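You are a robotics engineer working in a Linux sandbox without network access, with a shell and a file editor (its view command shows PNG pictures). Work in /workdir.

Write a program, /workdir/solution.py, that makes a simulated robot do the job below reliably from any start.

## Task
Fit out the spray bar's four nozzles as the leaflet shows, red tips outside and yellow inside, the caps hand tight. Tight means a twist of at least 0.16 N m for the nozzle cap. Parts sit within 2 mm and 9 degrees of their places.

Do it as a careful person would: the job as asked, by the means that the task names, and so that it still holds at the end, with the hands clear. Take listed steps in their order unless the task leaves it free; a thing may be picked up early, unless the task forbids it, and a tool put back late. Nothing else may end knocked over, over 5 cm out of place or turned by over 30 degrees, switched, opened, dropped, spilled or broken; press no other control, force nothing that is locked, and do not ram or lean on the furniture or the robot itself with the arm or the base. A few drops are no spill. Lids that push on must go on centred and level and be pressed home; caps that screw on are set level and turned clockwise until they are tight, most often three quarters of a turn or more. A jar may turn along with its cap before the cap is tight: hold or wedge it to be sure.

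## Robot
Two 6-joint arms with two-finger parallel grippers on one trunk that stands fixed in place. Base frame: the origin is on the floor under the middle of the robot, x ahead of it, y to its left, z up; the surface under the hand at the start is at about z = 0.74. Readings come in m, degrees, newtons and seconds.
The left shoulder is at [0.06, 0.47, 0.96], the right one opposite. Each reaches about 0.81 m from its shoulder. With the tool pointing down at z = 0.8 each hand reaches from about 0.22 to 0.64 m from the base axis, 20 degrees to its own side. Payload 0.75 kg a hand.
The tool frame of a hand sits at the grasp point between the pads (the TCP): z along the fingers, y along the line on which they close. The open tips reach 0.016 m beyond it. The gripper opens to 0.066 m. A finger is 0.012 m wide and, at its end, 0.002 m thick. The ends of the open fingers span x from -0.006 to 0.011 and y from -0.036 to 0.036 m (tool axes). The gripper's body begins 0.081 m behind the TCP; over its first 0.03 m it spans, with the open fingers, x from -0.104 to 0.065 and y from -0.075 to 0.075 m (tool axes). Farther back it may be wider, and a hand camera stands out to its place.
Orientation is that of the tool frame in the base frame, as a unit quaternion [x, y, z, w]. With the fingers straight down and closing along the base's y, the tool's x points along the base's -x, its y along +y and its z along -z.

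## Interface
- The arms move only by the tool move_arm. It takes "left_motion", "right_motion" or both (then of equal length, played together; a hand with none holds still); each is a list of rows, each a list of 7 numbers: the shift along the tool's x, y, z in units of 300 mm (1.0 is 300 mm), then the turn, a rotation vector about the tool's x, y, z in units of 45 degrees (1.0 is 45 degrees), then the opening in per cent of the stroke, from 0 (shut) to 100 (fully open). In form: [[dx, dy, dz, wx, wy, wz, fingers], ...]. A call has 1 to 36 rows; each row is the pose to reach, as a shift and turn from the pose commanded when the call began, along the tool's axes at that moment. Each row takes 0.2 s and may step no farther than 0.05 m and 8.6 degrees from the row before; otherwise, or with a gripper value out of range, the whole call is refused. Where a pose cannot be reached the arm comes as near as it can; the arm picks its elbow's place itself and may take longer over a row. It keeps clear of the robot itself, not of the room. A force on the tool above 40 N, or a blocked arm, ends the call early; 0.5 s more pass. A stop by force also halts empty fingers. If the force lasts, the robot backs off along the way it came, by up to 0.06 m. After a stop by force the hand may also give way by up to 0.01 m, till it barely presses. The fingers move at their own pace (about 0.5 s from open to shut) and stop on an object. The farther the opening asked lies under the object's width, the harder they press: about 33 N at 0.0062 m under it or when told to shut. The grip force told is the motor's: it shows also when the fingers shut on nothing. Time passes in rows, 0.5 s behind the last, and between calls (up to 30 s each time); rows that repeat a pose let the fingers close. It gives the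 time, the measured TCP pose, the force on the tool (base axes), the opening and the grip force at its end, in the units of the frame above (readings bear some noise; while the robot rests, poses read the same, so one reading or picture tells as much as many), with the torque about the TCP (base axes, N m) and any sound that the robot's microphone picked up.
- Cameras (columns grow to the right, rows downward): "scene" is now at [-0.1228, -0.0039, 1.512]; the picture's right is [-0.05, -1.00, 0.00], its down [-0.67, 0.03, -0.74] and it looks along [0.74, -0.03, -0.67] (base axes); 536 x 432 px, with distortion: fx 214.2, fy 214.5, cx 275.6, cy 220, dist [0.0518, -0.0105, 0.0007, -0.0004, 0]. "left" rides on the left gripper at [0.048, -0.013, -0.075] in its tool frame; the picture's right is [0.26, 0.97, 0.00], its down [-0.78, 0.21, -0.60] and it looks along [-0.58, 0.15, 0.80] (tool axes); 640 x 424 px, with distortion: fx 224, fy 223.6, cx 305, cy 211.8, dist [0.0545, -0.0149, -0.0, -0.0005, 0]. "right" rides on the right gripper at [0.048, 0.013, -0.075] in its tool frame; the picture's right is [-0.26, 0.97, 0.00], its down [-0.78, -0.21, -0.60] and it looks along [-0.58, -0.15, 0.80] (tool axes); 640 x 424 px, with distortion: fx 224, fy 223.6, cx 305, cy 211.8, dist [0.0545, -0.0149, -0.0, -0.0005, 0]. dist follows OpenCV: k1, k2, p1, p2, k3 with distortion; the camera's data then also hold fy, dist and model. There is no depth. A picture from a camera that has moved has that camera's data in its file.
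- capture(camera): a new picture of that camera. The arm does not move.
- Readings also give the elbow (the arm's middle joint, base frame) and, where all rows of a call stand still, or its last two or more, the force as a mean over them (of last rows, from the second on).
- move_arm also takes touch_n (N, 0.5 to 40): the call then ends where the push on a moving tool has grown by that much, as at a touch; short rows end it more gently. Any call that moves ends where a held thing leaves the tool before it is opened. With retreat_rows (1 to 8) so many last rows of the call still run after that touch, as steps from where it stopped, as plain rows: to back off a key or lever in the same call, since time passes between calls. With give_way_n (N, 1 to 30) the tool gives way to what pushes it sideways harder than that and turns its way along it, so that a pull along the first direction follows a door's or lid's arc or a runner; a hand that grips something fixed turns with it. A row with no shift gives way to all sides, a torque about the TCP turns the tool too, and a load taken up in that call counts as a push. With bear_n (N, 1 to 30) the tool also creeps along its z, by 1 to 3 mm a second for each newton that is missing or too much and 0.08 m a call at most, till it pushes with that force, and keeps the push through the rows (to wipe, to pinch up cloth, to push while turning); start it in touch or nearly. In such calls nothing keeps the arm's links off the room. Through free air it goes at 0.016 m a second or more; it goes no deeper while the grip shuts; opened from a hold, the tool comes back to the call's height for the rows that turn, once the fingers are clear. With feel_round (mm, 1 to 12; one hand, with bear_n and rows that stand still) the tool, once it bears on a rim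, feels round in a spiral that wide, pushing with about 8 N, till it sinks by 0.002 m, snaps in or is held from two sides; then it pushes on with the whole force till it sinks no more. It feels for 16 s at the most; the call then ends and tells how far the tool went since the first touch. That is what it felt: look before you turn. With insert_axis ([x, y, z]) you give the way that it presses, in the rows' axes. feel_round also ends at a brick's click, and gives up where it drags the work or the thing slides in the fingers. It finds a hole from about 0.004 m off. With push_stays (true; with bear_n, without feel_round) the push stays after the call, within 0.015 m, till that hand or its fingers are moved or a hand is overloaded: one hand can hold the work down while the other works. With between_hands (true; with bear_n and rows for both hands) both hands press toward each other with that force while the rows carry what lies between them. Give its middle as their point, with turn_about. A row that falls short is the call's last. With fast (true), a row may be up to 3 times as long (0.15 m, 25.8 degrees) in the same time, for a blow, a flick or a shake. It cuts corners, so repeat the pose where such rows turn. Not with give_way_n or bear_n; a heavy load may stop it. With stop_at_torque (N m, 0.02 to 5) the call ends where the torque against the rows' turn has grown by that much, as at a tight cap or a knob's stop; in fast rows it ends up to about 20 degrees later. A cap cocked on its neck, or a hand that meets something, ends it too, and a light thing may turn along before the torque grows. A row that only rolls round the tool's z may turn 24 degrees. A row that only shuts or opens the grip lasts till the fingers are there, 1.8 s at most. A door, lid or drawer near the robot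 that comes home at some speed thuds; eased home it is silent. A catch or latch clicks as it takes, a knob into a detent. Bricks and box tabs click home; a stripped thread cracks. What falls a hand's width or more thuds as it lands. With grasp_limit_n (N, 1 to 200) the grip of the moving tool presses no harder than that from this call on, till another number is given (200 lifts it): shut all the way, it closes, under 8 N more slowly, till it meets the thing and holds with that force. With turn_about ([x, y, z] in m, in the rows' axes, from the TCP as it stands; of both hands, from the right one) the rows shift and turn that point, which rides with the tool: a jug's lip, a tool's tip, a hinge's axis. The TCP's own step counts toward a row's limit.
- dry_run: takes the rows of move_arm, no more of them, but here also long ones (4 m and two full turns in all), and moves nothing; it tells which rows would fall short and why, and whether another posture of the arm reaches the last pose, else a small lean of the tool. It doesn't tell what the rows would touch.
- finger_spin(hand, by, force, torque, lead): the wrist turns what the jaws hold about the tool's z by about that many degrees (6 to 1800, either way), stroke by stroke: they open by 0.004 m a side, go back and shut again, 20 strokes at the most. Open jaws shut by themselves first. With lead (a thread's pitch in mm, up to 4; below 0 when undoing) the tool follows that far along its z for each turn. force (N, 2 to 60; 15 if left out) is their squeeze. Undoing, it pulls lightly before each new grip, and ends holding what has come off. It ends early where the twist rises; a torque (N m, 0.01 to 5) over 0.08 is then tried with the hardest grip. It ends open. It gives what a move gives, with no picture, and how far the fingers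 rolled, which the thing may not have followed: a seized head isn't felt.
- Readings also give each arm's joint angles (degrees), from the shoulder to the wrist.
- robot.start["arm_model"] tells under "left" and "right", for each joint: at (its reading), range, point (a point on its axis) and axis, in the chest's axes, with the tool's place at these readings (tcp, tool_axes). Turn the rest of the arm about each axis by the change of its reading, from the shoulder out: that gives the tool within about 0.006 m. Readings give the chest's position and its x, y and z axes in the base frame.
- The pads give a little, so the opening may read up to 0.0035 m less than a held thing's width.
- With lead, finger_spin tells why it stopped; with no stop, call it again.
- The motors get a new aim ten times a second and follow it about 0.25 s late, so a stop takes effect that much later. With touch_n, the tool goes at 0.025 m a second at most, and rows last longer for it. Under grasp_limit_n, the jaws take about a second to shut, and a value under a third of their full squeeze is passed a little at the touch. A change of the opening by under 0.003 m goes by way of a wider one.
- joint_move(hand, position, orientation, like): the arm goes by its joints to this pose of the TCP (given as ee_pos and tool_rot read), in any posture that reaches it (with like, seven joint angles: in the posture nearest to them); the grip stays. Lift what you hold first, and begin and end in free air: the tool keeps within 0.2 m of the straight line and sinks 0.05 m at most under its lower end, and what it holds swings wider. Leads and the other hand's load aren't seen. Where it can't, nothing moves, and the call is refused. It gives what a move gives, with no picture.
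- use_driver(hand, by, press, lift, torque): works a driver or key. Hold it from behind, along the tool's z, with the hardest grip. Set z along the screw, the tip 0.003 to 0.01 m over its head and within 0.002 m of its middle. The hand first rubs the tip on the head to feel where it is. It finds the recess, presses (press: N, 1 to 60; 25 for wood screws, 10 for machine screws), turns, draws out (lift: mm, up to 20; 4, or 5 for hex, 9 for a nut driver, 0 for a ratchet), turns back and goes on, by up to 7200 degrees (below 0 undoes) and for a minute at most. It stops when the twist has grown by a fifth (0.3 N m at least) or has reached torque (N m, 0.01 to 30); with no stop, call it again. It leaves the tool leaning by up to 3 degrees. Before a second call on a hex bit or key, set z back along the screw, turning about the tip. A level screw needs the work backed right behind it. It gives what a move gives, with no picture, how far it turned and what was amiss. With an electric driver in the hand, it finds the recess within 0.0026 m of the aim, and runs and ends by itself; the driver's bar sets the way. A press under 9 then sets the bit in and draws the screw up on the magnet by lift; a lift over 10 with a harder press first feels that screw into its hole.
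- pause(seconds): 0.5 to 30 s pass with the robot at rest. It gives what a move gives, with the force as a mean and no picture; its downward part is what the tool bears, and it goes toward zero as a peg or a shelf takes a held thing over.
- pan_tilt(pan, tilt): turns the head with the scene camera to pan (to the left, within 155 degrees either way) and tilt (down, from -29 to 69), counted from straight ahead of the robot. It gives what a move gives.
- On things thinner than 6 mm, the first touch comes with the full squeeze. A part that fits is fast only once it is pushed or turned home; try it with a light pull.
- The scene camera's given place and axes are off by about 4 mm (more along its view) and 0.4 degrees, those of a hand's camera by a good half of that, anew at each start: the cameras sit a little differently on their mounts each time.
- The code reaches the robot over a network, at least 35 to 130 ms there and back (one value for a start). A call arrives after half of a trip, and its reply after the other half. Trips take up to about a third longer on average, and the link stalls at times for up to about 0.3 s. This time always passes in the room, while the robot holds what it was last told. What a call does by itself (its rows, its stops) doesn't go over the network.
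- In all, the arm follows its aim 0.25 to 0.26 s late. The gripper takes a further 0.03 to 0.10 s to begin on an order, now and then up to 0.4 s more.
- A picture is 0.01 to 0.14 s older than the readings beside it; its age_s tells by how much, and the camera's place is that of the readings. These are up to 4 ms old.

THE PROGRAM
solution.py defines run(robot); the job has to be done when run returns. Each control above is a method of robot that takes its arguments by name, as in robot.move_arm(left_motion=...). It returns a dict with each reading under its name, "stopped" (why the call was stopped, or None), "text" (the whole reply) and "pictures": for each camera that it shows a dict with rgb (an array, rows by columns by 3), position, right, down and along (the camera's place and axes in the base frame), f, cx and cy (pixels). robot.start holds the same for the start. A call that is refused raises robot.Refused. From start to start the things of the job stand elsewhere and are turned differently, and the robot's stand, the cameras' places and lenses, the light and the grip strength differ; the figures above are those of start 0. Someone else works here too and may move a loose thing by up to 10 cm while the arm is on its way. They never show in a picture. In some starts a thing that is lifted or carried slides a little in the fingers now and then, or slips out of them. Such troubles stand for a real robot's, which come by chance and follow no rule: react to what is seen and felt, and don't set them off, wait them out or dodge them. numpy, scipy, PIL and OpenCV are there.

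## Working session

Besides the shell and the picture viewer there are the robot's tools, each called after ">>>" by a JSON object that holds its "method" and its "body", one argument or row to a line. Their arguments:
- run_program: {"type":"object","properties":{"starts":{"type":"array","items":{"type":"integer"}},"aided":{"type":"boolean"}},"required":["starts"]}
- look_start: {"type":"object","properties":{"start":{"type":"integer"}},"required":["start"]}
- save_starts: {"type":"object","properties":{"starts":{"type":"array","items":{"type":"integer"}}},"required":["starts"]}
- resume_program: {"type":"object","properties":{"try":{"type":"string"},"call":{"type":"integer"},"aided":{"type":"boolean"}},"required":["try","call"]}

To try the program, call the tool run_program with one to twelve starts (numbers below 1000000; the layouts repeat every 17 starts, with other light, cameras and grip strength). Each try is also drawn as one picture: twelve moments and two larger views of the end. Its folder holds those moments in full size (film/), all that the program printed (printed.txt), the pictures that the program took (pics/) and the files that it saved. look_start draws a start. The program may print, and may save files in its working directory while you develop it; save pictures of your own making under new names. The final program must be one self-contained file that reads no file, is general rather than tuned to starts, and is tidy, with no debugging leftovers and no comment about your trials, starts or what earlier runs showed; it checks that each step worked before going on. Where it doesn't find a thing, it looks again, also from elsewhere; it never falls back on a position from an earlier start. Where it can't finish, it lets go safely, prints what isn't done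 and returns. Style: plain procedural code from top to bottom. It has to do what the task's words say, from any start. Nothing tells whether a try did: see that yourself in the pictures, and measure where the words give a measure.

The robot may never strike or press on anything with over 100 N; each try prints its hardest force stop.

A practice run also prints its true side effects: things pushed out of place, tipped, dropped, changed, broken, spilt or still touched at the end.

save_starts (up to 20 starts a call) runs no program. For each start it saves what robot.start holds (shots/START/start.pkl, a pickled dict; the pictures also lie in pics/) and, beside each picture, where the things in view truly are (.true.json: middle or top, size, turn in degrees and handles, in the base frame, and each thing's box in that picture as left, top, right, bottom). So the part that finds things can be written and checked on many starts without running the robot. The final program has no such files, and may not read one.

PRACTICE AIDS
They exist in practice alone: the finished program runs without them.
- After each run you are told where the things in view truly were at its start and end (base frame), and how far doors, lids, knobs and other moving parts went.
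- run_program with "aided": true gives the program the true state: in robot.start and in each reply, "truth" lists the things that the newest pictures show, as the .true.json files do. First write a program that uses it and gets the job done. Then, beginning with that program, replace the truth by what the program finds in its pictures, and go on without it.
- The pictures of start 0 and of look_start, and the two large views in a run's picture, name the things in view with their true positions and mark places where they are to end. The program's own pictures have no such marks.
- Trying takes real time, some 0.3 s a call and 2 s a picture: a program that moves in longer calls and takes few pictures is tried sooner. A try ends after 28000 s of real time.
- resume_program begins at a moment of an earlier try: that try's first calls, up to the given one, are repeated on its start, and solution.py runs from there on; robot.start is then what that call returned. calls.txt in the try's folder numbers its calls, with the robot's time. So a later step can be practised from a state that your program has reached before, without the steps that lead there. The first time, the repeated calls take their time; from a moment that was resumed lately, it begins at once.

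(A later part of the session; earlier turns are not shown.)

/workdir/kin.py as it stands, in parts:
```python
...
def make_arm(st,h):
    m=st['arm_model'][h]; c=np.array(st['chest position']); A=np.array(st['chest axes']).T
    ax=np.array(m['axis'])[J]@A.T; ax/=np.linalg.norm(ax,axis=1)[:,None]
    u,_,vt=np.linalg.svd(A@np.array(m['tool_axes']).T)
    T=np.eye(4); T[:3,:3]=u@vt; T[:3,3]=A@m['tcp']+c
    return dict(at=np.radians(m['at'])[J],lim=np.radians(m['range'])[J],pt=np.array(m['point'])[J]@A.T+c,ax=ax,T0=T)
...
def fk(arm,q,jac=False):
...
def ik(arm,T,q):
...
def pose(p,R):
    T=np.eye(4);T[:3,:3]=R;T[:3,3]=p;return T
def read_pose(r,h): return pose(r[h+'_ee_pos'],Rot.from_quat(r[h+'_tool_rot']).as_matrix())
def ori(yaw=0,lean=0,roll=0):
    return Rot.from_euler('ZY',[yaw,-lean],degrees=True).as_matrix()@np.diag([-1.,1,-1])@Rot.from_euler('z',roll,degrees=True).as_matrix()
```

View /workdir/v/a.png

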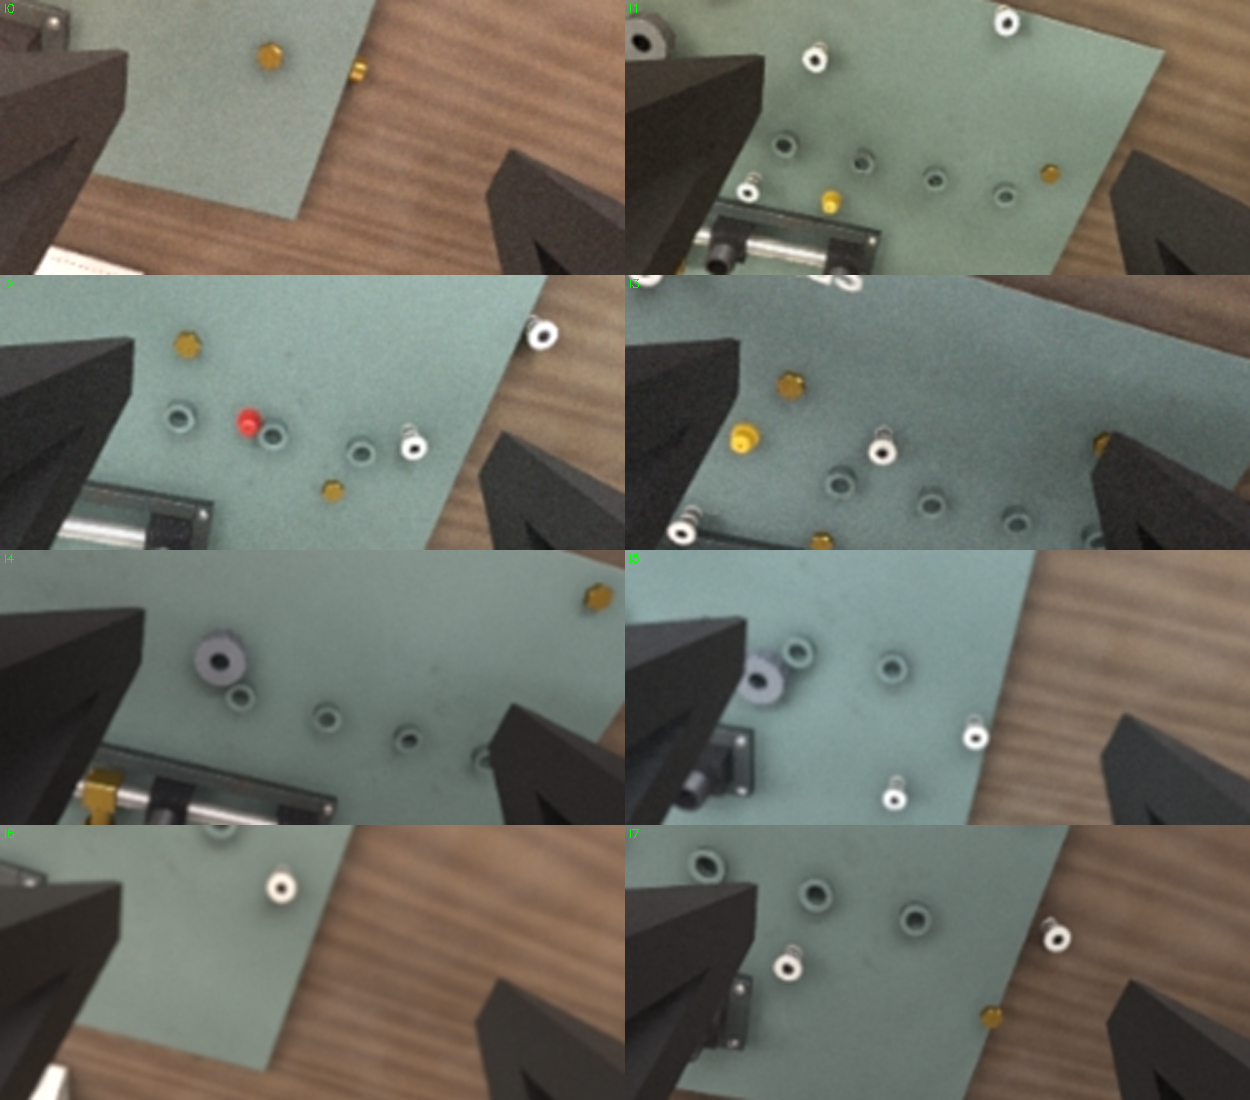

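>>> {"method": "run_program", "body": {
  "starts": [0,3,4]
}}

```text
start 0: the program ran to its end; ended at 135 s after 127 calls; force stops 0; side effects: none; picture: runs/005_start0/film.png
truly, at the start (base frame, m): nozzle strainer middle [0.416, 0.444, 0.752], turned -18.0 degrees; swirl core middle [0.458, 0.193, 0.758], turned 150.0 degrees; red spray tip middle [0.397, -0.113, 0.761], turned -97.0 degrees; nozzle strainer middle [0.42, 0.11, 0.766], turned 74.0 degrees; swirl core middle [0.49, 0.435, 0.747], turned -2.0 degrees; yellow spray tip middle [0.297, -0.193, 0.748], turned 110.0 degrees; nozzle strainer middle [0.329, 0.267, 0.766], turned -161.0 degrees; swirl core middle [0.494, 0.381, 0.758], turned 179.0 degrees; yellow spray tip middle [0.325, -0.128, 0.761], turned -101.0 degrees; nozzle strainer middle [0.285, 0.319, 0.752], turned 78.0 degrees; red spray tip middle [0.49, 0.13, 0.761], turned 161.0 degrees; nozzle cap middle [0.494, -0.171, 0.763], turned 151.0 degrees; nozzle cap middle [0.374, 0.235, 0.763], turned 128.0 degrees; nozzle cap middle [0.494, -0.106, 0.763], turned 25.0 degrees; nozzle cap middle [0.356, -0.239, 0.749], turned 157.0 degrees; blue spray tip middle [0.44, -0.134, 0.761], turned -90.0 degrees
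truly, at the end (base frame, m): swirl core middle [0.458, 0.193, 0.758], turned 150.0 degrees; red spray tip middle [0.397, -0.113, 0.761], turned -97.0 degrees; nozzle strainer middle [0.42, 0.11, 0.766], turned 74.0 degrees; yellow spray tip middle [0.297, -0.193, 0.748], turned 110.0 degrees; nozzle strainer middle [0.329, 0.267, 0.766], turned -161.0 degrees; yellow spray tip middle [0.325, -0.128, 0.761], turned -101.0 degrees; nozzle strainer middle [0.285, 0.319, 0.752], turned 78.0 degrees; swirl core middle [0.289, 0.234, 0.744], turned 106.0 degrees; red spray tip middle [0.49, 0.13, 0.761], turned 161.0 degrees; nozzle cap middle [0.494, -0.171, 0.763], turned 151.0 degrees; nozzle cap middle [0.374, 0.235, 0.763], turned 128.0 degrees; nozzle cap middle [0.494, -0.106, 0.763], turned 25.0 degrees; nozzle cap middle [0.356, -0.239, 0.749], turned 157.0 degrees; service kit box left front ear middle [0.376, -0.48, 0.741], turned to -0.0 degrees (shut 90.0, open 0.0); spark plug packet middle [0.43, -0.375, 0.75], turned -6.0 degrees; service kit box inner wall middle [0.325, -0.6, 0.741], turned to -0.0 degrees (shut 90.0, open 0.0)
truly, parts that move: service kit box left front ear turns from 90 (shut) to 0 (open) degrees: -0 at the start, -0 to -0 on the way, -0 at the end; service kit box inner wall turns from 90 (shut) to 0 (open) degrees: -0 at the start, -0 to -0 on the way, -0 at the end; service kit box wall top turns from 90 (shut) to 0 (open) degrees: -0 at the start, -0 to -0 on the way, -0 at the end; service kit box left side turns from 90 (shut) to 0 (open) degrees: 0 at the start, 0 to 0 on the way, 0 at the end; service kit box left back ear turns from 90 (shut) to 0 (open) degrees: 0 at the start, 0 to 0 on the way, 0 at the end
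/workdir/runs/005_start0 True 2 1798024381.4766004
1798024474.7039533

start 3: the program ran to its end; ended at 137 s after 127 calls; force stops 0; side effects: none; picture: runs/005_start3/film.png
truly, at the start (base frame, m): nozzle strainer middle [0.453, 0.103, 0.766], turned -117.0 degrees; swirl core middle [0.423, 0.233, 0.758], turned -99.0 degrees; nozzle strainer middle [0.54, 0.0, 0.766], turned 73.0 degrees; swirl core middle [0.542, 0.082, 0.758], turned 36.0 degrees; yellow spray tip middle [0.528, -0.171, 0.761], turned 46.0 degrees; nozzle strainer middle [0.389, -0.021, 0.766], turned 21.0 degrees; swirl core middle [0.436, 0.047, 0.758], turned -103.0 degrees; yellow spray tip middle [0.475, 0.026, 0.761], turned -167.0 degrees; nozzle strainer middle [0.439, 0.298, 0.766], turned 146.0 degrees; swirl core middle [0.529, 0.281, 0.758], turned 97.0 degrees; red spray tip middle [0.346, -0.223, 0.748], turned 107.0 degrees; nozzle cap middle [0.405, -0.36, 0.749], turned -107.0 degrees; nozzle cap middle [0.465, -0.326, 0.749], turned -9.0 degrees; nozzle cap middle [0.51, -0.117, 0.763], turned 22.0 degrees; nozzle cap middle [0.549, -0.359, 0.749], turned 138.0 degrees; spray bar board middle [0.505, 0.01, 0.752], turned -90.0 degrees
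truly, at the end (base frame, m): nozzle strainer middle [0.453, 0.103, 0.766], turned -117.0 degrees; swirl core middle [0.423, 0.233, 0.758], turned -99.0 degrees; red spray tip middle [0.487, -0.018, 0.761], turned 52.0 degrees; nozzle strainer middle [0.54, 0.0, 0.766], turned 73.0 degrees; swirl core middle [0.542, 0.082, 0.758], turned 36.0 degrees; yellow spray tip middle [0.528, -0.171, 0.761], turned 46.0 degrees; nozzle strainer middle [0.389, -0.021, 0.766], turned 21.0 degrees; swirl core middle [0.436, 0.047, 0.758], turned -103.0 degrees; yellow spray tip middle [0.475, 0.026, 0.761], turned -167.0 degrees; nozzle strainer middle [0.439, 0.298, 0.766], turned 146.0 degrees; swirl core middle [0.529, 0.281, 0.758], turned 97.0 degrees; red spray tip middle [0.346, -0.223, 0.748], turned 107.0 degrees; nozzle cap middle [0.405, -0.36, 0.749], turned -107.0 degrees; nozzle cap middle [0.465, -0.326, 0.749], turned -9.0 degrees; nozzle cap middle [0.51, -0.117, 0.763], turned 22.0 degrees; nozzle cap middle [0.549, -0.359, 0.749], turned 138.0 degrees
truly, parts that move: service kit box left front ear turns from 90 (shut) to 0 (open) degrees: -0 at the start, -0 to -0 on the way, -0 at the end; service kit box left side turns from 90 (shut) to 0 (open) degrees: 0 at the start, 0 to 0 on the way, 0 at the end
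/workdir/runs/005_start3 True 2 1798024381.6268775
1798024474.7658107

start 4: the program ran to its end; ended at 138 s after 127 calls; force stops 0; side effects: none; picture: runs/005_start4/film.png
truly, at the start (base frame, m): nozzle strainer middle [0.306, -0.089, 0.766], turned -142.0 degrees; swirl core middle [0.345, 0.064, 0.758], turned 93.0 degrees; nozzle strainer middle [0.481, 0.364, 0.766], turned -127.0 degrees; swirl core middle [0.442, 0.349, 0.758], turned -67.0 degrees; yellow spray tip middle [0.421, -0.031, 0.761], turned -51.0 degrees; nozzle strainer middle [0.481, -0.067, 0.766], turned -111.0 degrees; swirl core middle [0.346, 0.406, 0.744], turned -118.0 degrees; yellow spray tip middle [0.323, 0.109, 0.761], turned -95.0 degrees; nozzle strainer middle [0.272, 0.227, 0.746], turned 84.0 degrees; swirl core middle [0.322, 0.322, 0.758], turned -109.0 degrees; red spray tip middle [0.483, -0.291, 0.748], turned 24.0 degrees; nozzle cap middle [0.35, -0.279, 0.756], turned 157.0 degrees; nozzle cap middle [0.417, 0.118, 0.763], turned -95.0 degrees; nozzle cap middle [0.343, 0.004, 0.763], turned -3.0 degrees; nozzle cap middle [0.392, -0.175, 0.763], turned -56.0 degrees; spray bar board middle [0.455, 0.06, 0.752], turned -90.0 degrees
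truly, at the end (base frame, m): nozzle strainer middle [0.306, -0.089, 0.766], turned -142.0 degrees; red spray tip middle [0.431, -0.32, 0.748], turned -47.0 degrees; nozzle strainer middle [0.481, 0.364, 0.766], turned -127.0 degrees; yellow spray tip middle [0.421, -0.031, 0.761], turned -51.0 degrees; nozzle strainer middle [0.481, -0.067, 0.766], turned -111.0 degrees; nozzle strainer middle [0.272, 0.227, 0.746], turned 84.0 degrees; red spray tip middle [0.483, -0.291, 0.748], turned 24.0 degrees; nozzle cap middle [0.35, -0.279, 0.756], turned 157.0 degrees; nozzle cap middle [0.417, 0.118, 0.763], turned -95.0 degrees; nozzle cap middle [0.343, 0.004, 0.763], turned -3.0 degrees; nozzle cap middle [0.392, -0.175, 0.763], turned -56.0 degrees; spark plug packet middle [0.43, -0.425, 0.75], turned -6.0 degrees; service kit box left front ear middle [0.376, -0.53, 0.741], turned to -0.0 degrees (shut 90.0, open 0.0); service kit box left side middle [0.464, -0.53, 0.741], turned to 0.0 degrees (shut 90.0, open 0.0); service kit box inner wall middle [0.325, -0.65, 0.741], turned to -0.0 degrees (shut 90.0, open 0.0); service kit box wall top middle [0.351, -0.65, 0.741], turned to -0.0 degrees (shut 90.0, open 0.0)
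truly, parts that move: service kit box left front ear turns from 90 (shut) to 0 (open) degrees: -0 at the start, -0 to -0 on the way, -0 at the end; service kit box left side turns from 90 (shut) to 0 (open) degrees: 0 at the start, 0 to 0 on the way, 0 at the end; service kit box left back ear turns from 90 (shut) to 0 (open) degrees: 0 at the start, 0 to 0 on the way, 0 at the end; service kit box inner wall turns from 90 (shut) to 0 (open) degrees: -0 at the start, -0 to -0 on the way, -0 at the end; service kit box wall top turns from 90 (shut) to 0 (open) degrees: -0 at the start, -0 to -0 on the way, -0 at the end
/workdir/runs/005_start4 True 2 1798024381.848641
1798024478.5636752
```

```bash
cd /workdir && python3 - <<'E'
import pickle,numpy as np
from kin import *
np.set_printoptions(precision=2,suppress=True,linewidth=170)
for s in [0,3]:
    d=pickle.load(open(f'runs/005_start{s}/log.pkl','rb'))
    st=d['st']; arms={h:make_arm(st,h) for h in ('left','right')}
    prev=None;k=0
    for e in d['log']:
        h=e['h']
        if h!='left': continue
        qr=np.radians(e['r'][h+'_joint angles'])[J]
        qc,ok=ik(arms[h],e['cmd'],qr); qm,_=ik(arms[h],read_pose(e['r'],h),qr)
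        if e['tag']=='fr0': q0=qc
        if e['tag']=='pic' and prev is not None and k<12:
            k+=1
            print(np.sign(qc-prev),'lag',np.degrees(qm-qc),'rd',np.degrees(qr-qm),e['r'][h+'_wrist_force'],e['r'][h+'_ft_torque'])
        if e['tag']=='fr' and s==0:
            print('%.1f'%np.degrees(qc-q0)[0],np.degrees(qm-q0)*np.array([1,-1,1,1,-1,1]),e['r'][h+'_wrist_force'],e['r'][h+'_ft_torque'])
        prev=qc
E
```

```text
[ 1.  1. -1. -1. -1.  1.] lag [-0.5  -0.25  0.21  0.22  0.48 -0.98] rd [ 0.02 -0.06  0.06 -0.05 -0.09  0.1 ] [-4.0, 1.0, 0.7] [0.11, 0.11, -0.05]
[ 1.  1. -1.  1.  1. -1.] lag [-0.13 -0.29  0.49 -0.62 -0.08  0.37] rd [-0.04  0.08 -0.04 -0.07  0.01  0.04] [-4.7, 2.2, -1.0] [0.01, -0.1, 0.0]
[ 1. -1.  1. -1.  1.  1.] lag [ 0.38  0.86 -0.52 -0.33 -0.19  0.08] rd [-0.    0.   -0.09  0.05  0.01 -0.08] [3.7, -2.4, -1.0] [-0.07, -0.04, 0.04]
[ 1.  1. -1.  1. -1. -1.] lag [ 0.06 -0.4   0.6  -1.07 -0.11  0.64] rd [ 0.01 -0.02 -0.03  0.02 -0.03 -0.07] [-2.2, 4.5, 0.0] [-0.07, -0.08, -0.01]
[-1.  1. -1. -1.  1.  1.] lag [-0.21 -0.24  0.44  0.06 -0.02 -0.21] rd [-0.02 -0.01  0.05  0.05 -0.09  0.01] [-6.4, 3.2, -1.2] [-0.07, 0.0, -0.02]
[ 1. -1.  1. -1. -1.  1.] lag [ 0.23  1.5  -0.56 -0.39  0.54 -0.35] rd [ 0.02 -0.02 -0.05 -0.03  0.03  0.02] [1.5, -3.6, -0.9] [0.07, 0.08, 0.02]
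[-1. -1.  1.  1. -1. -1.] lag [ 0.22  0.77 -0.66 -1.09  0.39  0.8 ] rd [ 0.01  0.03 -0.05 -0.13 -0.1   0.13] [2.7, -2.3, -1.0] [0.0, -0.11, -0.01]
[-1.  1. -1. -1.  1.  1.] lag [ 0.15 -0.26  0.43 -0.29 -0.02 -0.18] rd [ 0.01  0.07 -0.05 -0.03  0.05 -0.02] [-4.9, 4.7, -1.2] [-0.11, -0.02, 0.03]
[-1. -1.  1.  1. -1.  1.] lag [ 0.16  0.52 -0.37 -0.43 -0.13 -0.28] rd [-0.03 -0.05  0.    0.06 -0.04 -0.02] [3.1, -3.3, -0.5] [0.01, -0.09, -0.04]
[ 1.  1. -1. -1. -1.  1.] lag [ 0.29 -0.3   0.89 -0.64  0.36  0.5 ] rd [-0.01 -0.04  0.07 -0.03 -0.1  -0.05] [-1.5, 4.1, -0.7] [0.09, 0.1, 0.05]
[-1.  1. -1.  1. -1.  1.] lag [ 0.15 -0.39  0.93 -1.22  0.19  0.26] rd [ 0.04  0.01  0.    0.07 -0.07  0.04] [-2.5, 4.5, 0.0] [0.09, -0.01, 0.0]
[-1. -1.  1.  1.  1. -1.] lag [ 0.11  0.96 -0.41 -0.64 -0.36  0.35] rd [-0.03  0.06 -0.03  0.    0.08  0.09] [4.1, -2.7, -0.2] [-0.03, -0.1, 0.01]
0.2 [ 0.12  0.12  0.1  -0.65 -0.41  0.74] [-1.8, 1.7, 0.5] [0.03, 0.12, 0.03]
0.4 [ 0.06  0.12  0.12  0.05 -0.35  0.5 ] [-0.8, -0.9, 0.1] [0.09, 0.02, -0.04]
0.6 [ 0.39  0.06  0.   -0.05 -0.37  0.9 ] [-0.9, 1.2, -0.7] [-0.02, -0.05, -0.04]
0.8 [ 0.61  0.13  0.41 -0.19  0.5   1.27] [2.6, -3.2, -0.4] [0.1, 0.13, -0.01]
1.0 [0.64 0.1  0.44 0.4  0.37 1.19] [4.3, -2.6, 0.6] [0.07, 0.04, -0.03]
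1.5 [1.32 0.07 0.9  0.6  0.91 1.73] [5.0, -5.5, -1.6] [0.12, 0.02, 0.01]
2.0 [1.76 0.34 1.24 1.08 1.12 2.08] [4.9, -4.6, -2.1] [0.08, 0.01, -0.04]
3.0 [2.82 1.44 2.21 2.19 2.04 3.29] [5.7, -4.7, -1.8] [0.09, 0.03, -0.02]
4.0 [3.73 2.52 3.44 3.53 3.2  3.56] [4.7, -4.6, -1.4] [0.13, 0.03, -0.05]
3.8 [3.73 2.54 3.49 2.98 3.32 4.54] [5.7, -4.1, -2.4] [0.01, 0.1, 0.02]
3.6 [3.76 2.56 3.49 2.73 3.42 4.1 ] [2.5, -3.1, -0.6] [-0.09, 0.01, 0.03]
3.4 [3.49 2.53 3.42 2.86 3.3  3.63] [3.7, -3.3, -1.4] [0.01, 0.04, -0.01]
3.2 [3.24 2.61 3.55 3.16 3.34 3.06] [0.2, 0.2, -1.3] [-0.06, -0.07, -0.01]
3.0 [3.05 2.61 3.54 2.85 3.17 2.97] [-1.9, 1.0, -0.8] [-0.05, -0.11, -0.01]
2.5 [2.57 2.56 2.53 2.25 1.92 2.7 ] [-4.1, 3.4, -0.6] [-0.12, -0.05, 0.02]
2.0 [2.16 2.41 2.61 1.28 2.15 2.67] [-4.5, 3.3, 1.1] [-0.1, -0.03, 0.02]
1.5 [1.56 1.79 1.87 1.18 1.31 1.85] [-4.2, 3.7, 0.1] [-0.11, -0.03, 0.05]
1.0 [1.09 1.18 1.1  0.71 0.51 1.35] [-4.9, 4.0, 0.1] [-0.09, -0.1, -0.01]
0.5 [ 0.62  0.65  0.75 -0.09  0.33  0.95] [-4.7, 4.6, 0.3] [-0.05, -0.06, 0.03]
0.0 [ 0.12  0.23  0.39 -0.31 -0.15  0.52] [-5.0, 3.6, 0.4] [-0.08, -0.02, 0.01]
-0.1 [-0.02  0.04  0.07 -0.54 -0.35  0.53] [-5.9, 3.4, 0.4] [-0.08, -0.08, -0.02]
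-0.2 [-0.18 -0.04 -0.03 -0.08 -0.46 -0.15] [-5.7, 3.5, 0.4] [-0.08, -0.11, 0.01]
-0.3 [-0.21 -0.09 -0.05 -0.53 -0.06 -0.19] [-1.3, 2.1, 0.9] [-0.02, 0.05, 0.03]
-0.4 [-0.33 -0.16 -0.16 -0.55 -0.27 -0.25] [-2.2, 2.3, 1.0] [0.03, -0.01, 0.04]
-0.5 [-0.36 -0.41 -0.32 -1.11 -0.58 -0.31] [-4.9, 4.3, 0.5] [-0.13, -0.03, -0.01]
[ 1.  1. -1. -1. -1.  1.] lag [-0.23 -0.76  0.96  1.03 -0.18 -1.14] rd [-0.03  0.03  0.02 -0.06  0.07  0.07] [-3.6, 0.9, 0.1] [0.04, 0.1, -0.02]
[ 1.  1. -1.  1.  1. -1.] lag [-0.15 -0.24  0.27 -0.03  0.21  0.29] rd [-0.   -0.01  0.11  0.13 -0.08 -0.06] [-6.2, 3.1, -1.0] [0.04, -0.06, 0.0]
[ 1. -1.  1. -1.  1.  1.] lag [ 0.16  1.11 -0.69  0.5  -0.07 -0.24] rd [ 0.02  0.02 -0.    0.02 -0.    0.05] [4.2, -2.5, -1.9] [-0.06, -0.05, 0.03]
[ 1.  1. -1.  1. -1. -1.] lag [-0.02 -0.83  0.92 -0.18 -0.12  0.35] rd [ 0.01 -0.02 -0.03  0.12  0.1  -0.06] [-3.8, 3.4, -0.3] [0.12, 0.04, 0.02]
[-1.  1. -1. -1.  1.  1.] lag [-0.3  -0.29  0.47  0.55 -0.06 -0.33] rd [-0.02 -0.03  0.    0.05  0.03 -0.05] [-6.7, 3.9, -1.2] [-0.01, -0.02, -0.03]
[ 1. -1.  1. -1. -1.  1.] lag [ 0.32  1.08 -0.39  0.38  0.91 -0.23] rd [-0.06 -0.03  0.09  0.1  -0.03 -0.08] [-0.4, 0.1, -1.0] [0.06, 0.13, 0.02]
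[-1. -1.  1.  1. -1. -1.] lag [ 0.14  0.73 -0.69 -0.03  0.32  0.26] rd [ 0.01 -0.06 -0.   -0.09  0.07  0.09] [3.4, -3.1, -1.3] [0.05, 0.05, -0.05]
[-1.  1. -1. -1.  1.  1.] lag [-0.06 -0.89  1.11  0.51 -0.35 -0.25] rd [ 0.03 -0.04 -0.02  0.06  0.07  0.06] [-4.9, 4.6, -0.9] [-0.09, 0.0, 0.01]
[-1. -1.  1.  1. -1.  1.] lag [ 0.11  0.7  -0.65  0.04 -0.14 -0.23] rd [ 0.04 -0.07  0.09 -0.01 -0.03  0.05] [3.6, -2.0, 0.1] [-0.02, -0.16, -0.03]
[ 1.  1. -1. -1. -1.  1.] lag [-0.   -0.67  0.64  0.74  0.48 -0.51] rd [ 0.01  0.02  0.11 -0.01 -0.09 -0.04] [-1.3, 3.5, -0.2] [0.09, 0.11, 0.06]
[-1.  1. -1.  1. -1.  1.] lag [ 0.03 -0.54  0.43 -0.11  0.5  -0.35] rd [-0.03 -0.06  0.09  0.05 -0.05  0.07] [-2.6, 5.2, -0.3] [0.09, 0.04, 0.02]
[-1. -1.  1.  1.  1. -1.] lag [-0.07  0.45 -0.22  0.22 -0.41  0.11] rd [ 0.07  0.04 -0.01 -0.06  0.04  0.05] [4.2, -3.7, 0.0] [-0.03, -0.13, 0.03]
```

```bash
cd /workdir && cat > sfm.py <<'E'
import pickle,sys,cv2,numpy as np,scipy.sparse as sp
from scipy.sparse.linalg import spsolve
from kin import *
def campose(p):
    u,_,vt=np.linalg.svd(np.c_[p['right'],p['down'],p['along']]); return pose(p['position'],u@vt)
def Kof(p): return np.array([[p['f'],0,p['cx']],[0,p['fy'],p['cy']],[0,0,1]])
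def sfm(E):
    masks={}
    for h in ('left','right'):
        g=np.array([e['pic']['rgb'].max(2) for e in E if e['h']==h])
        if len(g): masks[h]=255-cv2.dilate((np.percentile(g,70,axis=0)<75).astype(np.uint8)*255,np.ones((15,15)))
    sift=cv2.SIFT_create(3000,contrastThreshold=0.015)
    F=[]
    for e in E:
        p=e['pic']; k,d=sift.detectAndCompute(cv2.cvtColor(p['rgb'],cv2.COLOR_RGB2GRAY),masks[e['h']])
        uv=np.array([a.pt for a in k])-0.25; d=np.sqrt(d/d.sum(1,keepdims=True))
        F.append((cv2.undistortPoints(uv[:,None],Kof(p),p['dist'])[:,0],d))
    C=[campose(e['pic']) for e in E]
    par={}
    def find(a):
        while par.setdefault(a,a)!=a: a=par[a]
        return a
    for i in range(len(E)):
        for j in range(i):
            S=F[i][1]@F[j][1].T; b=S.argmax(1); s1=S[np.arange(len(b)),b]; mut=S.argmax(0)[b]==np.arange(len(b)); S[np.arange(len(b)),b]=0; s2=S.max(1)
            a=np.where(mut&((1-s1)<0.6*(1-s2)))[0]; b=b[a]
            if len(a)<15: continue
            Em,m=cv2.findEssentialMat(F[i][0][a],F[j][0][b],np.eye(3),cv2.RANSAC,0.999,0.8/224)
            m=m[:,0]>0
            if m.sum()<14: continue
            for x,y in zip(a[m],b[m]): par[find((i,x))]=find((j,y))
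    tr={}
    for a in list(par): tr.setdefault(find(a),[]).append(a)
    X=[];obs=[]
    for t in tr.values():
        if len(t)<3 or len({a for a,_ in t})<len(t): continue
        A=np.zeros((3,3));b=np.zeros(3)
        for i,k in t:
            v=C[i][:3,:3]@np.r_[F[i][0][k],1]; v/=np.linalg.norm(v); M=np.eye(3)-np.outer(v,v); A+=M; b+=M@C[i][:3,3]
        if np.linalg.eigvalsh(A)[0]<0.03: continue
        x=np.linalg.solve(A,b)
        if not(0.2<x[0]<1.0 and 0.68<x[2]<1.1): continue
        if any((C[i][:3,:3].T@(x-C[i][:3,3]))[2]<0.03 for i,_ in t): continue
        for i,k in t: obs.append((i,len(X),*F[i][0][k]))
        X.append(x)
    X=np.array(X);obs=np.array(obs);ci=obs[:,0].astype(int);pi=obs[:,1].astype(int)
    C=np.array(C);C0=C.copy();n=len(C)
    for it in range(50):
        R=C[ci,:3,:3]; d=X[pi]-C[ci,:3,3]; x=np.einsum('nji,nj->ni',R,d)
        r=(x[:,:2]/x[:,2:]-obs[:,2:])*224; e=np.linalg.norm(r,axis=1)
        sc=max(0.5,20*0.85**it); w=1/np.sqrt(1+(e/sc)**2)*(x[:,2]>0.02)
        Jp=np.zeros((len(x),2,3));Jp[:,0,0]=Jp[:,1,1]=1/x[:,2];Jp[:,:,2]=-x[:,:2]/x[:,2:]**2
        JX=224*Jp@R.transpose(0,2,1)*w[:,None,None]
        Jw=np.cross(JX,d[:,None,:])
        V=np.concatenate([-JX,Jw,JX],2); cols=np.concatenate([ci[:,None]*6+np.arange(6),n*6+pi[:,None]*3+np.arange(3)],1)
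        A=sp.csr_matrix((V.ravel(),(np.repeat(np.arange(2*len(x)),9),np.repeat(cols,2,0).ravel())),shape=(2*len(x),6*n+3*len(X)))
        pr=np.r_[np.tile([1e2]*3+[0.1]*3,n),np.full(3*len(X),10.)]
        r0=np.r_[np.c_[C[:,:3,3]-C0[:,:3,3],np.zeros((n,3))].ravel(),np.zeros(3*len(X))]
        dx=-spsolve((A.T@A+sp.diags(pr)).tocsc(),A.T@(r*w[:,None]).ravel()+pr*r0)
        dc=dx[:6*n].reshape(n,6); C[:,:3,3]+=dc[:,:3]; C[:,:3,:3]=Rot.from_rotvec(dc[:,3:]).as_matrix()@C[:,:3,:3]; X+=dx[6*n:].reshape(-1,3)
    cnt=np.bincount(ci[e<1],minlength=n)
    print(len(X),len(obs),np.median(e),cnt)
    return C,X,cnt,np.bincount(pi[e<1],minlength=len(X))
if __name__=='__main__':
    for f in sys.argv[1:]:
        d=pickle.load(open(f+'/log.pkl','rb')); E=[e for e in d['log'] if 'pic' in e]
        pickle.dump(sfm(E),open(f+'/sfm.pkl','wb'))
E
time python3 sfm.py runs/005_start0 runs/005_start3 runs/005_start4
```

```text
1192 5941 0.2453678148628273 [  7 140 122  82 105 106  56 128 108 108 110 141  81 188 246 209 143 165
  98 214  65  21 131 144  91  79  23 147 120 152  91 140 128  40 134  29
  59  81  69  37  20  39  72 100   5  66 191  83]
1062 5819 0.24516888906042755 [  3 152  27  90  68 181  34 185  78 191 221  72  96 100 169 133 125  95
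  99 195  34   9 125  95 120  61  38 177  80 133 151 130 161  56 145  89
  79  83  71  27  56  27 108 143   0  37 160  72]
1077 5915 0.25079968388602236 [ 18 133  78  90  60 152  76 144  89 164 196 104  96  82 218 151 143 134
 119 188  34  22 131  96 115  75  15 175 106 169 153 154 140  56 119  83
  75  72  45  49  15  60 104 124   0  39 165  98]
real	7m7.341s
user	9m25.988s
sys	0m7.261s
```

```bash
cd /workdir && export OMP_NUM_THREADS=1 && cat > errfit.py <<'E'
import pickle,numpy as np,sys
from kin import *
from sfm import campose
from scipy.optimize import least_squares
np.set_printoptions(precision=2,suppress=True,linewidth=170)
def grav(arm,q):
    T,Jm,P=fk(arm,q,True); W=Jm[3:].T
    ms=[(1,0.8,(P[1]+P[2])/2+0.2*(P[2]-P[1])),(2,0.7,(P[2]+P[4])/2),(5,0.7,P[4]+0.4*(T[:3,3]-P[4]))]
    tau=np.zeros(6)
    for last,m,c in ms:
        for j in range(last+1): tau[j]+=W[j]@np.cross(c-P[j],[0,0,-9.81*m])
    return tau
for s in [0,3,4]:
    f=f'runs/005_start{s}'
    d=pickle.load(open(f+'/log.pkl','rb')); st=d['st']; arms={h:make_arm(st,h) for h in ('left','right')}
    prev={}
    for e in d['log']:
        h=e['h']; e['q'],_=ik(arms[h],read_pose(e['r'],h),np.radians(e['r'][h+'_joint angles'])[J]); e['dir']=np.sign(e['q']-prev.get(h,e['q'])); prev[h]=e['q']
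    E=[e for e in d['log'] if 'pic' in e]
    C,X,cnt,_=pickle.load(open(f+'/sfm.pkl','rb'))
    I=[i for i in range(len(E)) if cnt[i]>50]
    for e in E:
        e['M']=np.linalg.inv(fk(arms[e['h']],e['q']))@campose(e['pic']); e['g']=grav(arms[e['h']],e['q'])
    def res(x,use,full=False):
        out=[]
        for i in I:
            e=E[i]; a=x[7:].reshape(2,-1,6)[int(e['h']=='right')]*use[:,None]
            q=e['q']+np.radians(a[0]+a[1]*e['g']+a[2]*e['dir']+a[4]*np.tanh(e['g']/0.03))
            T=fk(arms[e['h']],q)@pose(a[3,:3]/1e3,Rot.from_rotvec(a[3,3:],degrees=True).as_matrix())@e['M']
            G=C[i].copy(); G[:3,3]=(G[:3,3]-[.4,0,.9])*(1+x[6]/100); G=pose(x[:3]/1e3+[.4,0,.9],Rot.from_rotvec(x[3:6],degrees=True).as_matrix())@G
            if full: out.append(np.degrees(ik(arms[e['h']],G@np.linalg.inv(T)@fk(arms[e['h']],q),q)[0]-q))
            else: out.append(np.r_[(G[:3,3]-T[:3,3])*1e3,3*Rot.from_matrix(G[:3,:3]@T[:3,:3].T).as_rotvec(degrees=True)])
        return np.array(out) if full else np.r_[np.ravel(out),x*0.1]
    for use in [[0,0,0,0,0],[1,0,0,1,0],[1,1,0,1,0],[1,1,1,1,1]]:
        use=np.array(use); r=least_squares(res,np.zeros(67),args=(use,),max_nfev=4)
        e=r.fun[:-67].reshape(-1,6); print(s,use,'rms',e.std(0)/[1,1,1,3,3,3],'joint',res(r.x,use,True).std(0))
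        if use[1]: print(r.x[:7]); print(np.hstack(r.x[7:].reshape(2,-1,6))[use>0])
E
time python3 errfit.py
```

```text
0 [0 0 0 0 0] rms [4.01 2.03 2.3  2.24 0.64 0.37] joint [0.53 0.98 1.44 0.77 0.7  1.67]
0 [1 0 0 1 0] rms [0.7  0.66 0.73 0.09 0.15 0.07] joint [0.1  0.16 0.31 0.24 0.26 0.27]
0 [1 1 0 1 0] rms [0.66 0.62 0.68 0.09 0.15 0.07] joint [0.1  0.18 0.31 0.22 0.27 0.25]
[-1.57 -1.31 -0.67 -0.56  0.56  0.24 -0.26]
[[ 0.61  0.75  0.63 -2.06  1.14  2.02  0.46  0.19 -0.19 -1.46  1.65 -1.06]
 [ 0.   -0.02 -0.29 -0.09  0.05  0.    0.    0.   -0.16  0.08  0.31 -0.  ]
 [-1.42  0.29  0.62 -0.06  0.05 -2.02  0.17  1.47 -1.17  0.21  0.19 -1.06]]
0 [1 1 1 1 1] rms [0.63 0.56 0.65 0.09 0.15 0.08] joint [0.09 0.17 0.3  0.21 0.27 0.25]
[-1.53 -1.31 -0.69 -0.52  0.55  0.25 -0.27]
[[ 0.62  0.44  0.3  -2.09  1.19  2.03  0.44  0.14 -0.13 -1.44  1.61 -1.08]
 [ 0.   -0.04 -0.29  0.02 -0.05  0.    0.   -0.   -0.14  0.03  0.31 -0.  ]
 [ 0.    0.08  0.05 -0.01 -0.02 -0.02 -0.03 -0.01  0.01  0.04  0.03  0.  ]
 [-1.43  0.22  0.61 -0.07  0.06 -2.03  0.17  1.48 -1.23  0.2   0.15 -1.08]
 [-0.    0.44  0.3  -0.03  0.02  0.   -0.    0.14 -0.13  0.07  0.02 -0.  ]]
3 [0 0 0 0 0] rms [2.05 2.3  1.51 0.39 0.38 0.9 ] joint [0.28 0.49 0.68 0.87 0.5  1.07]
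3 [1 0 0 1 0] rms [0.92 0.76 0.73 0.13 0.14 0.18] joint [0.13 0.19 0.37 0.17 0.28 0.28]
3 [1 1 0 1 0] rms [0.88 0.74 0.71 0.13 0.13 0.18] joint [0.12 0.21 0.37 0.16 0.28 0.27]
[-0.61  2.81 -0.51  0.14  0.27  0.05  1.28]
[[-0.38 -0.41 -0.05  0.54  0.97  0.8  -0.53 -0.48 -0.33  1.25  0.55 -0.71]
 [-0.    0.03  0.13 -0.12  0.79 -0.   -0.    0.01  0.26 -0.11 -0.18  0.  ]
 [ 1.05  1.59 -1.21 -0.38  0.12 -0.8  -3.01  0.8   1.17 -0.06 -0.17 -0.7 ]]
3 [1 1 1 1 1] rms [0.67 0.66 0.73 0.12 0.13 0.13] joint [0.11 0.18 0.32 0.15 0.28 0.21]
[-0.13  2.77 -0.22  0.15  0.24  0.04  1.26]
[[-0.36 -0.17  0.31  0.56  1.14  0.81 -0.55 -0.22 -0.19  1.21  0.57 -0.7 ]
 [ 0.    0.02 -0.18 -0.51  0.7  -0.    0.    0.01  0.25 -0.46  0.1  -0.  ]
 [-0.01 -0.05 -0.17 -0.09 -0.02 -0.16 -0.02 -0.02 -0.06 -0.06 -0.09 -0.1 ]
 [ 1.28  2.16 -0.43 -0.42  0.14 -0.81 -2.8   0.77  1.3  -0.08 -0.11 -0.69]
 [-0.   -0.17  0.31  0.03 -0.01 -0.02  0.   -0.22 -0.19 -0.03 -0.17  0.  ]]
4 [0 0 0 0 0] rms [2.64 2.18 2.46 1.52 0.61 1.12] joint [0.28 0.56 0.79 1.36 0.6  1.54]
4 [1 0 0 1 0] rms [1.21 0.69 0.76 0.12 0.13 0.13] joint [0.13 0.23 0.42 0.17 0.3  0.23]
4 [1 1 0 1 0] rms [1.16 0.66 0.74 0.12 0.11 0.13] joint [0.12 0.23 0.41 0.18 0.29 0.23]
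[-0.45  0.45  0.51  0.04  0.66  0.21  0.44]
[[-1.02 -0.19 -0.73  2.12  0.31  0.33 -1.04 -0.57 -0.18  3.34 -0.07 -1.29]
 [ 0.   -0.01  0.34  0.3   0.65 -0.    0.    0.01  0.25 -0.33 -0.27 -0.  ]
 [-0.65 -1.86 -0.32 -0.1   0.3  -0.33 -2.78 -0.1   0.14  0.04  0.25 -1.3 ]]
4 [1 1 1 1 1] rms [0.88 0.54 0.69 0.12 0.14 0.1 ] joint [0.11 0.2  0.37 0.18 0.3  0.23]
[-0.37  0.8   0.76  0.04  0.64  0.23  0.36]
[[-1.02 -0.17 -0.02  2.15  0.36  0.33 -1.02 -0.3  -0.03  3.32  0.04 -1.29]
 [-0.    0.01  0.11 -0.02 -0.02 -0.    0.    0.01  0.19 -0.2  -0.28 -0.  ]
 [-0.   -0.12 -0.21 -0.06 -0.05 -0.06 -0.   -0.05 -0.14 -0.08 -0.06 -0.11]
 [-0.58 -1.54  0.   -0.15  0.31 -0.33 -2.9   0.06  0.67  0.02  0.31 -1.29]
 [ 0.   -0.17 -0.02  0.04  0.07 -0.01 -0.   -0.3  -0.03 -0.12 -0.16 -0.03]]
real	0m30.851s
user	0m30.366s
sys	0m0.205s
```

```bash
cd /workdir && cat > e3.py <<'E'
import pickle,time,os
def run(robot):
    st = robot.start
    np.set_printoptions(precision=2,suppress=True,linewidth=170)
    arms={h:make_arm(st,h) for h in ('left','right')}
    cmd={h:read_pose(st,h) for h in arms}
    log=[]
    def path(h,Ts,g=100,tag='',**kw):
        rows=[]
        for T in Ts:
            D=np.linalg.inv(cmd[h])@T
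            rows.append([float(x) for x in np.r_[D[:3,3]/0.3,Rot.from_matrix(D[:3,:3]).as_rotvec(degrees=True)/45,g]])
        r=robot.move_arm(**{h+'_motion':rows},**kw)
        cmd[h]=Ts[-1].copy()
        log.append(dict(h=h,cmd=cmd[h].copy(),r=r,tag=tag))
        if r['stopped']: print(tag,r['stopped'])
        return r
    def go(h,T,g=100,tag='',n=1,**kw):
        D=np.linalg.inv(cmd[h])@T
        d=D[:3,3]; w=Rot.from_matrix(D[:3,:3]).as_rotvec()
        n=int(max(n,np.ceil(np.linalg.norm(d)/0.04),np.ceil(np.linalg.norm(w)/0.14)))
        return path(h,[cmd[h]@pose(d*k/n,Rot.from_rotvec(w*k/n).as_matrix()) for k in range(1,n+1)],g,tag,**kw)
    def cap(h):
        r=robot.capture(camera=h); log.append(dict(log[-1],h=h,pic=r['pictures'][h]))
    def sh(T,d):
        T=T.copy(); T[:3,3]+=np.array(d)/1e3; return T
    h='left'
    go('right',pose([0.3,-0.35,1.0],ori()))
    T=pose([0.52,0.08,0.87],ori(-40,30)); go(h,T,tag='a')
    for k in range(5): go(h,T,tag='zero')
    for k in range(3): log.append(dict(h=h,cmd=T,r=robot.pause(seconds=1),tag='pause'))
    for k in range(3): go(h,T,n=5,tag='zero5')
    for k in range(3): go(h,T,g=90-10*k,tag='grip')
    for k in range(6): go(h,sh(T,[0,0.01*(k+1),0]),tag='tiny')
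    for k in range(8): go(h,sh(T,[0,0,-2*(k+1)]),tag='down')
    for k in range(8): go(h,sh(T,[0,0,-16-2*(k+1)]),tag='touch',touch_n=20)
    for k in range(6): go(h,sh(T,[0,0,-32-2*(k+1)]),tag='down4',n=4)
    q0,_=ik(arms[h],T,arms[h]['at']); go(h,T)
    for k in range(6):
        path(h,[fk(arms[h],q0+np.radians([.5,1.2,1.2,.8,.8,.8])*a*(-1)**k) for a in [1,1,-.85,-.85,.7,.7,-.55,-.55,.4,.4,-.25,-.25,0]],tag='dither')
    for k in range(6):
        path(h,[sh(T,[0,0,z]) for z in [10,20,15,10,5,2,0]],tag='updown')
    go(h,pose([0.38,0.05,0.85],ori(-15,0)))
    for g in [100,70,47,23,0]:
        go(h,cmd[h],g,n=4,tag='fing'); cap(h)
    for p,o in [([0.56,0.24,0.86],ori(-25,0)),([0.565,0.24,0.845],ori(-25,0,60)),([0.55,0.24,0.84],ori(-25,10,160)),([0.545,0.24,0.835],ori(-25,25,160)),([0.545,0.24,0.835],ori(-25,30)),([0.545,0.15,0.835],ori(-30,30)),([0.545,0.07,0.835],ori(-35,30)),([0.545,0.15,0.84],ori(-30,20,160))]:
        go(h,sh(cmd[h],[0,0,20]))
        if abs(Rot.from_matrix(cmd[h][:3,:3].T@o).magnitude())>2: go(h,pose(cmd[h][:3,3],ori(-25,15,80)))
        go(h,pose(p,o)); cap(h)
    go(h,pose([0.4,0.1,0.95],ori(-25,0,80)))
    go(h,pose([0.42,0.08,0.85],ori(0,0)))
    go('right',pose([0.42,-0.15,0.93],ori(90,35))); cap('right')
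    go(h,pose([0.42,0.08,0.85],ori(0,0,90))); cap('right')
    go(h,pose([0.42,0.08,0.85],ori(0,0,90)),g=20,n=4); cap('right')
    pickle.dump(dict(st=st,log=log),open('log.pkl','wb'))
E
cat kin.py e3.py > solution.py
```

```text
(no output)
```

>>> {"method": "run_program", "body": {
  "starts": [0]
}}

```text
start 0: the program ran to its end; ended at 128 s after 102 calls; force stops 0; side effects: none; picture: runs/006_start0/film.png
truly, at the start (base frame, m): nozzle strainer middle [0.416, 0.444, 0.752], turned -18.0 degrees; swirl core middle [0.458, 0.193, 0.758], turned 150.0 degrees; red spray tip middle [0.397, -0.113, 0.761], turned -97.0 degrees; nozzle strainer middle [0.42, 0.11, 0.766], turned 74.0 degrees; swirl core middle [0.49, 0.435, 0.747], turned -2.0 degrees; yellow spray tip middle [0.297, -0.193, 0.748], turned 110.0 degrees; nozzle strainer middle [0.329, 0.267, 0.766], turned -161.0 degrees; swirl core middle [0.494, 0.381, 0.758], turned 179.0 degrees; yellow spray tip middle [0.325, -0.128, 0.761], turned -101.0 degrees; nozzle strainer middle [0.285, 0.319, 0.752], turned 78.0 degrees; red spray tip middle [0.49, 0.13, 0.761], turned 161.0 degrees; nozzle cap middle [0.494, -0.171, 0.763], turned 151.0 degrees; nozzle cap middle [0.374, 0.235, 0.763], turned 128.0 degrees; nozzle cap middle [0.494, -0.106, 0.763], turned 25.0 degrees; nozzle cap middle [0.356, -0.239, 0.749], turned 157.0 degrees; blue spray tip middle [0.44, -0.134, 0.761], turned -90.0 degrees
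truly, at the end (base frame, m): swirl core middle [0.458, 0.193, 0.758], turned 150.0 degrees; red spray tip middle [0.397, -0.113, 0.761], turned -97.0 degrees; nozzle strainer middle [0.42, 0.11, 0.766], turned 75.0 degrees; nozzle strainer middle [0.329, 0.267, 0.766], turned -161.0 degrees; yellow spray tip middle [0.325, -0.128, 0.761], turned -101.0 degrees; nozzle strainer middle [0.285, 0.319, 0.752], turned 78.0 degrees; swirl core middle [0.289, 0.234, 0.744], turned 106.0 degrees; red spray tip middle [0.49, 0.13, 0.761], turned 161.0 degrees; nozzle cap middle [0.494, -0.171, 0.763], turned 151.0 degrees; nozzle cap middle [0.374, 0.235, 0.763], turned 128.0 degrees; nozzle cap middle [0.494, -0.106, 0.763], turned 25.0 degrees; nozzle cap middle [0.356, -0.239, 0.749], turned 157.0 degrees; blue spray tip middle [0.44, 0.05, 0.761], turned -90.0 degrees; spray bar board middle [0.455, 0.11, 0.752], turned -90.0 degrees; spray bar pipe middle [0.545, 0.11, 0.781], turned -90.0 degrees; blue spray tip middle [0.44, -0.134, 0.761], turned -90.0 degrees
```

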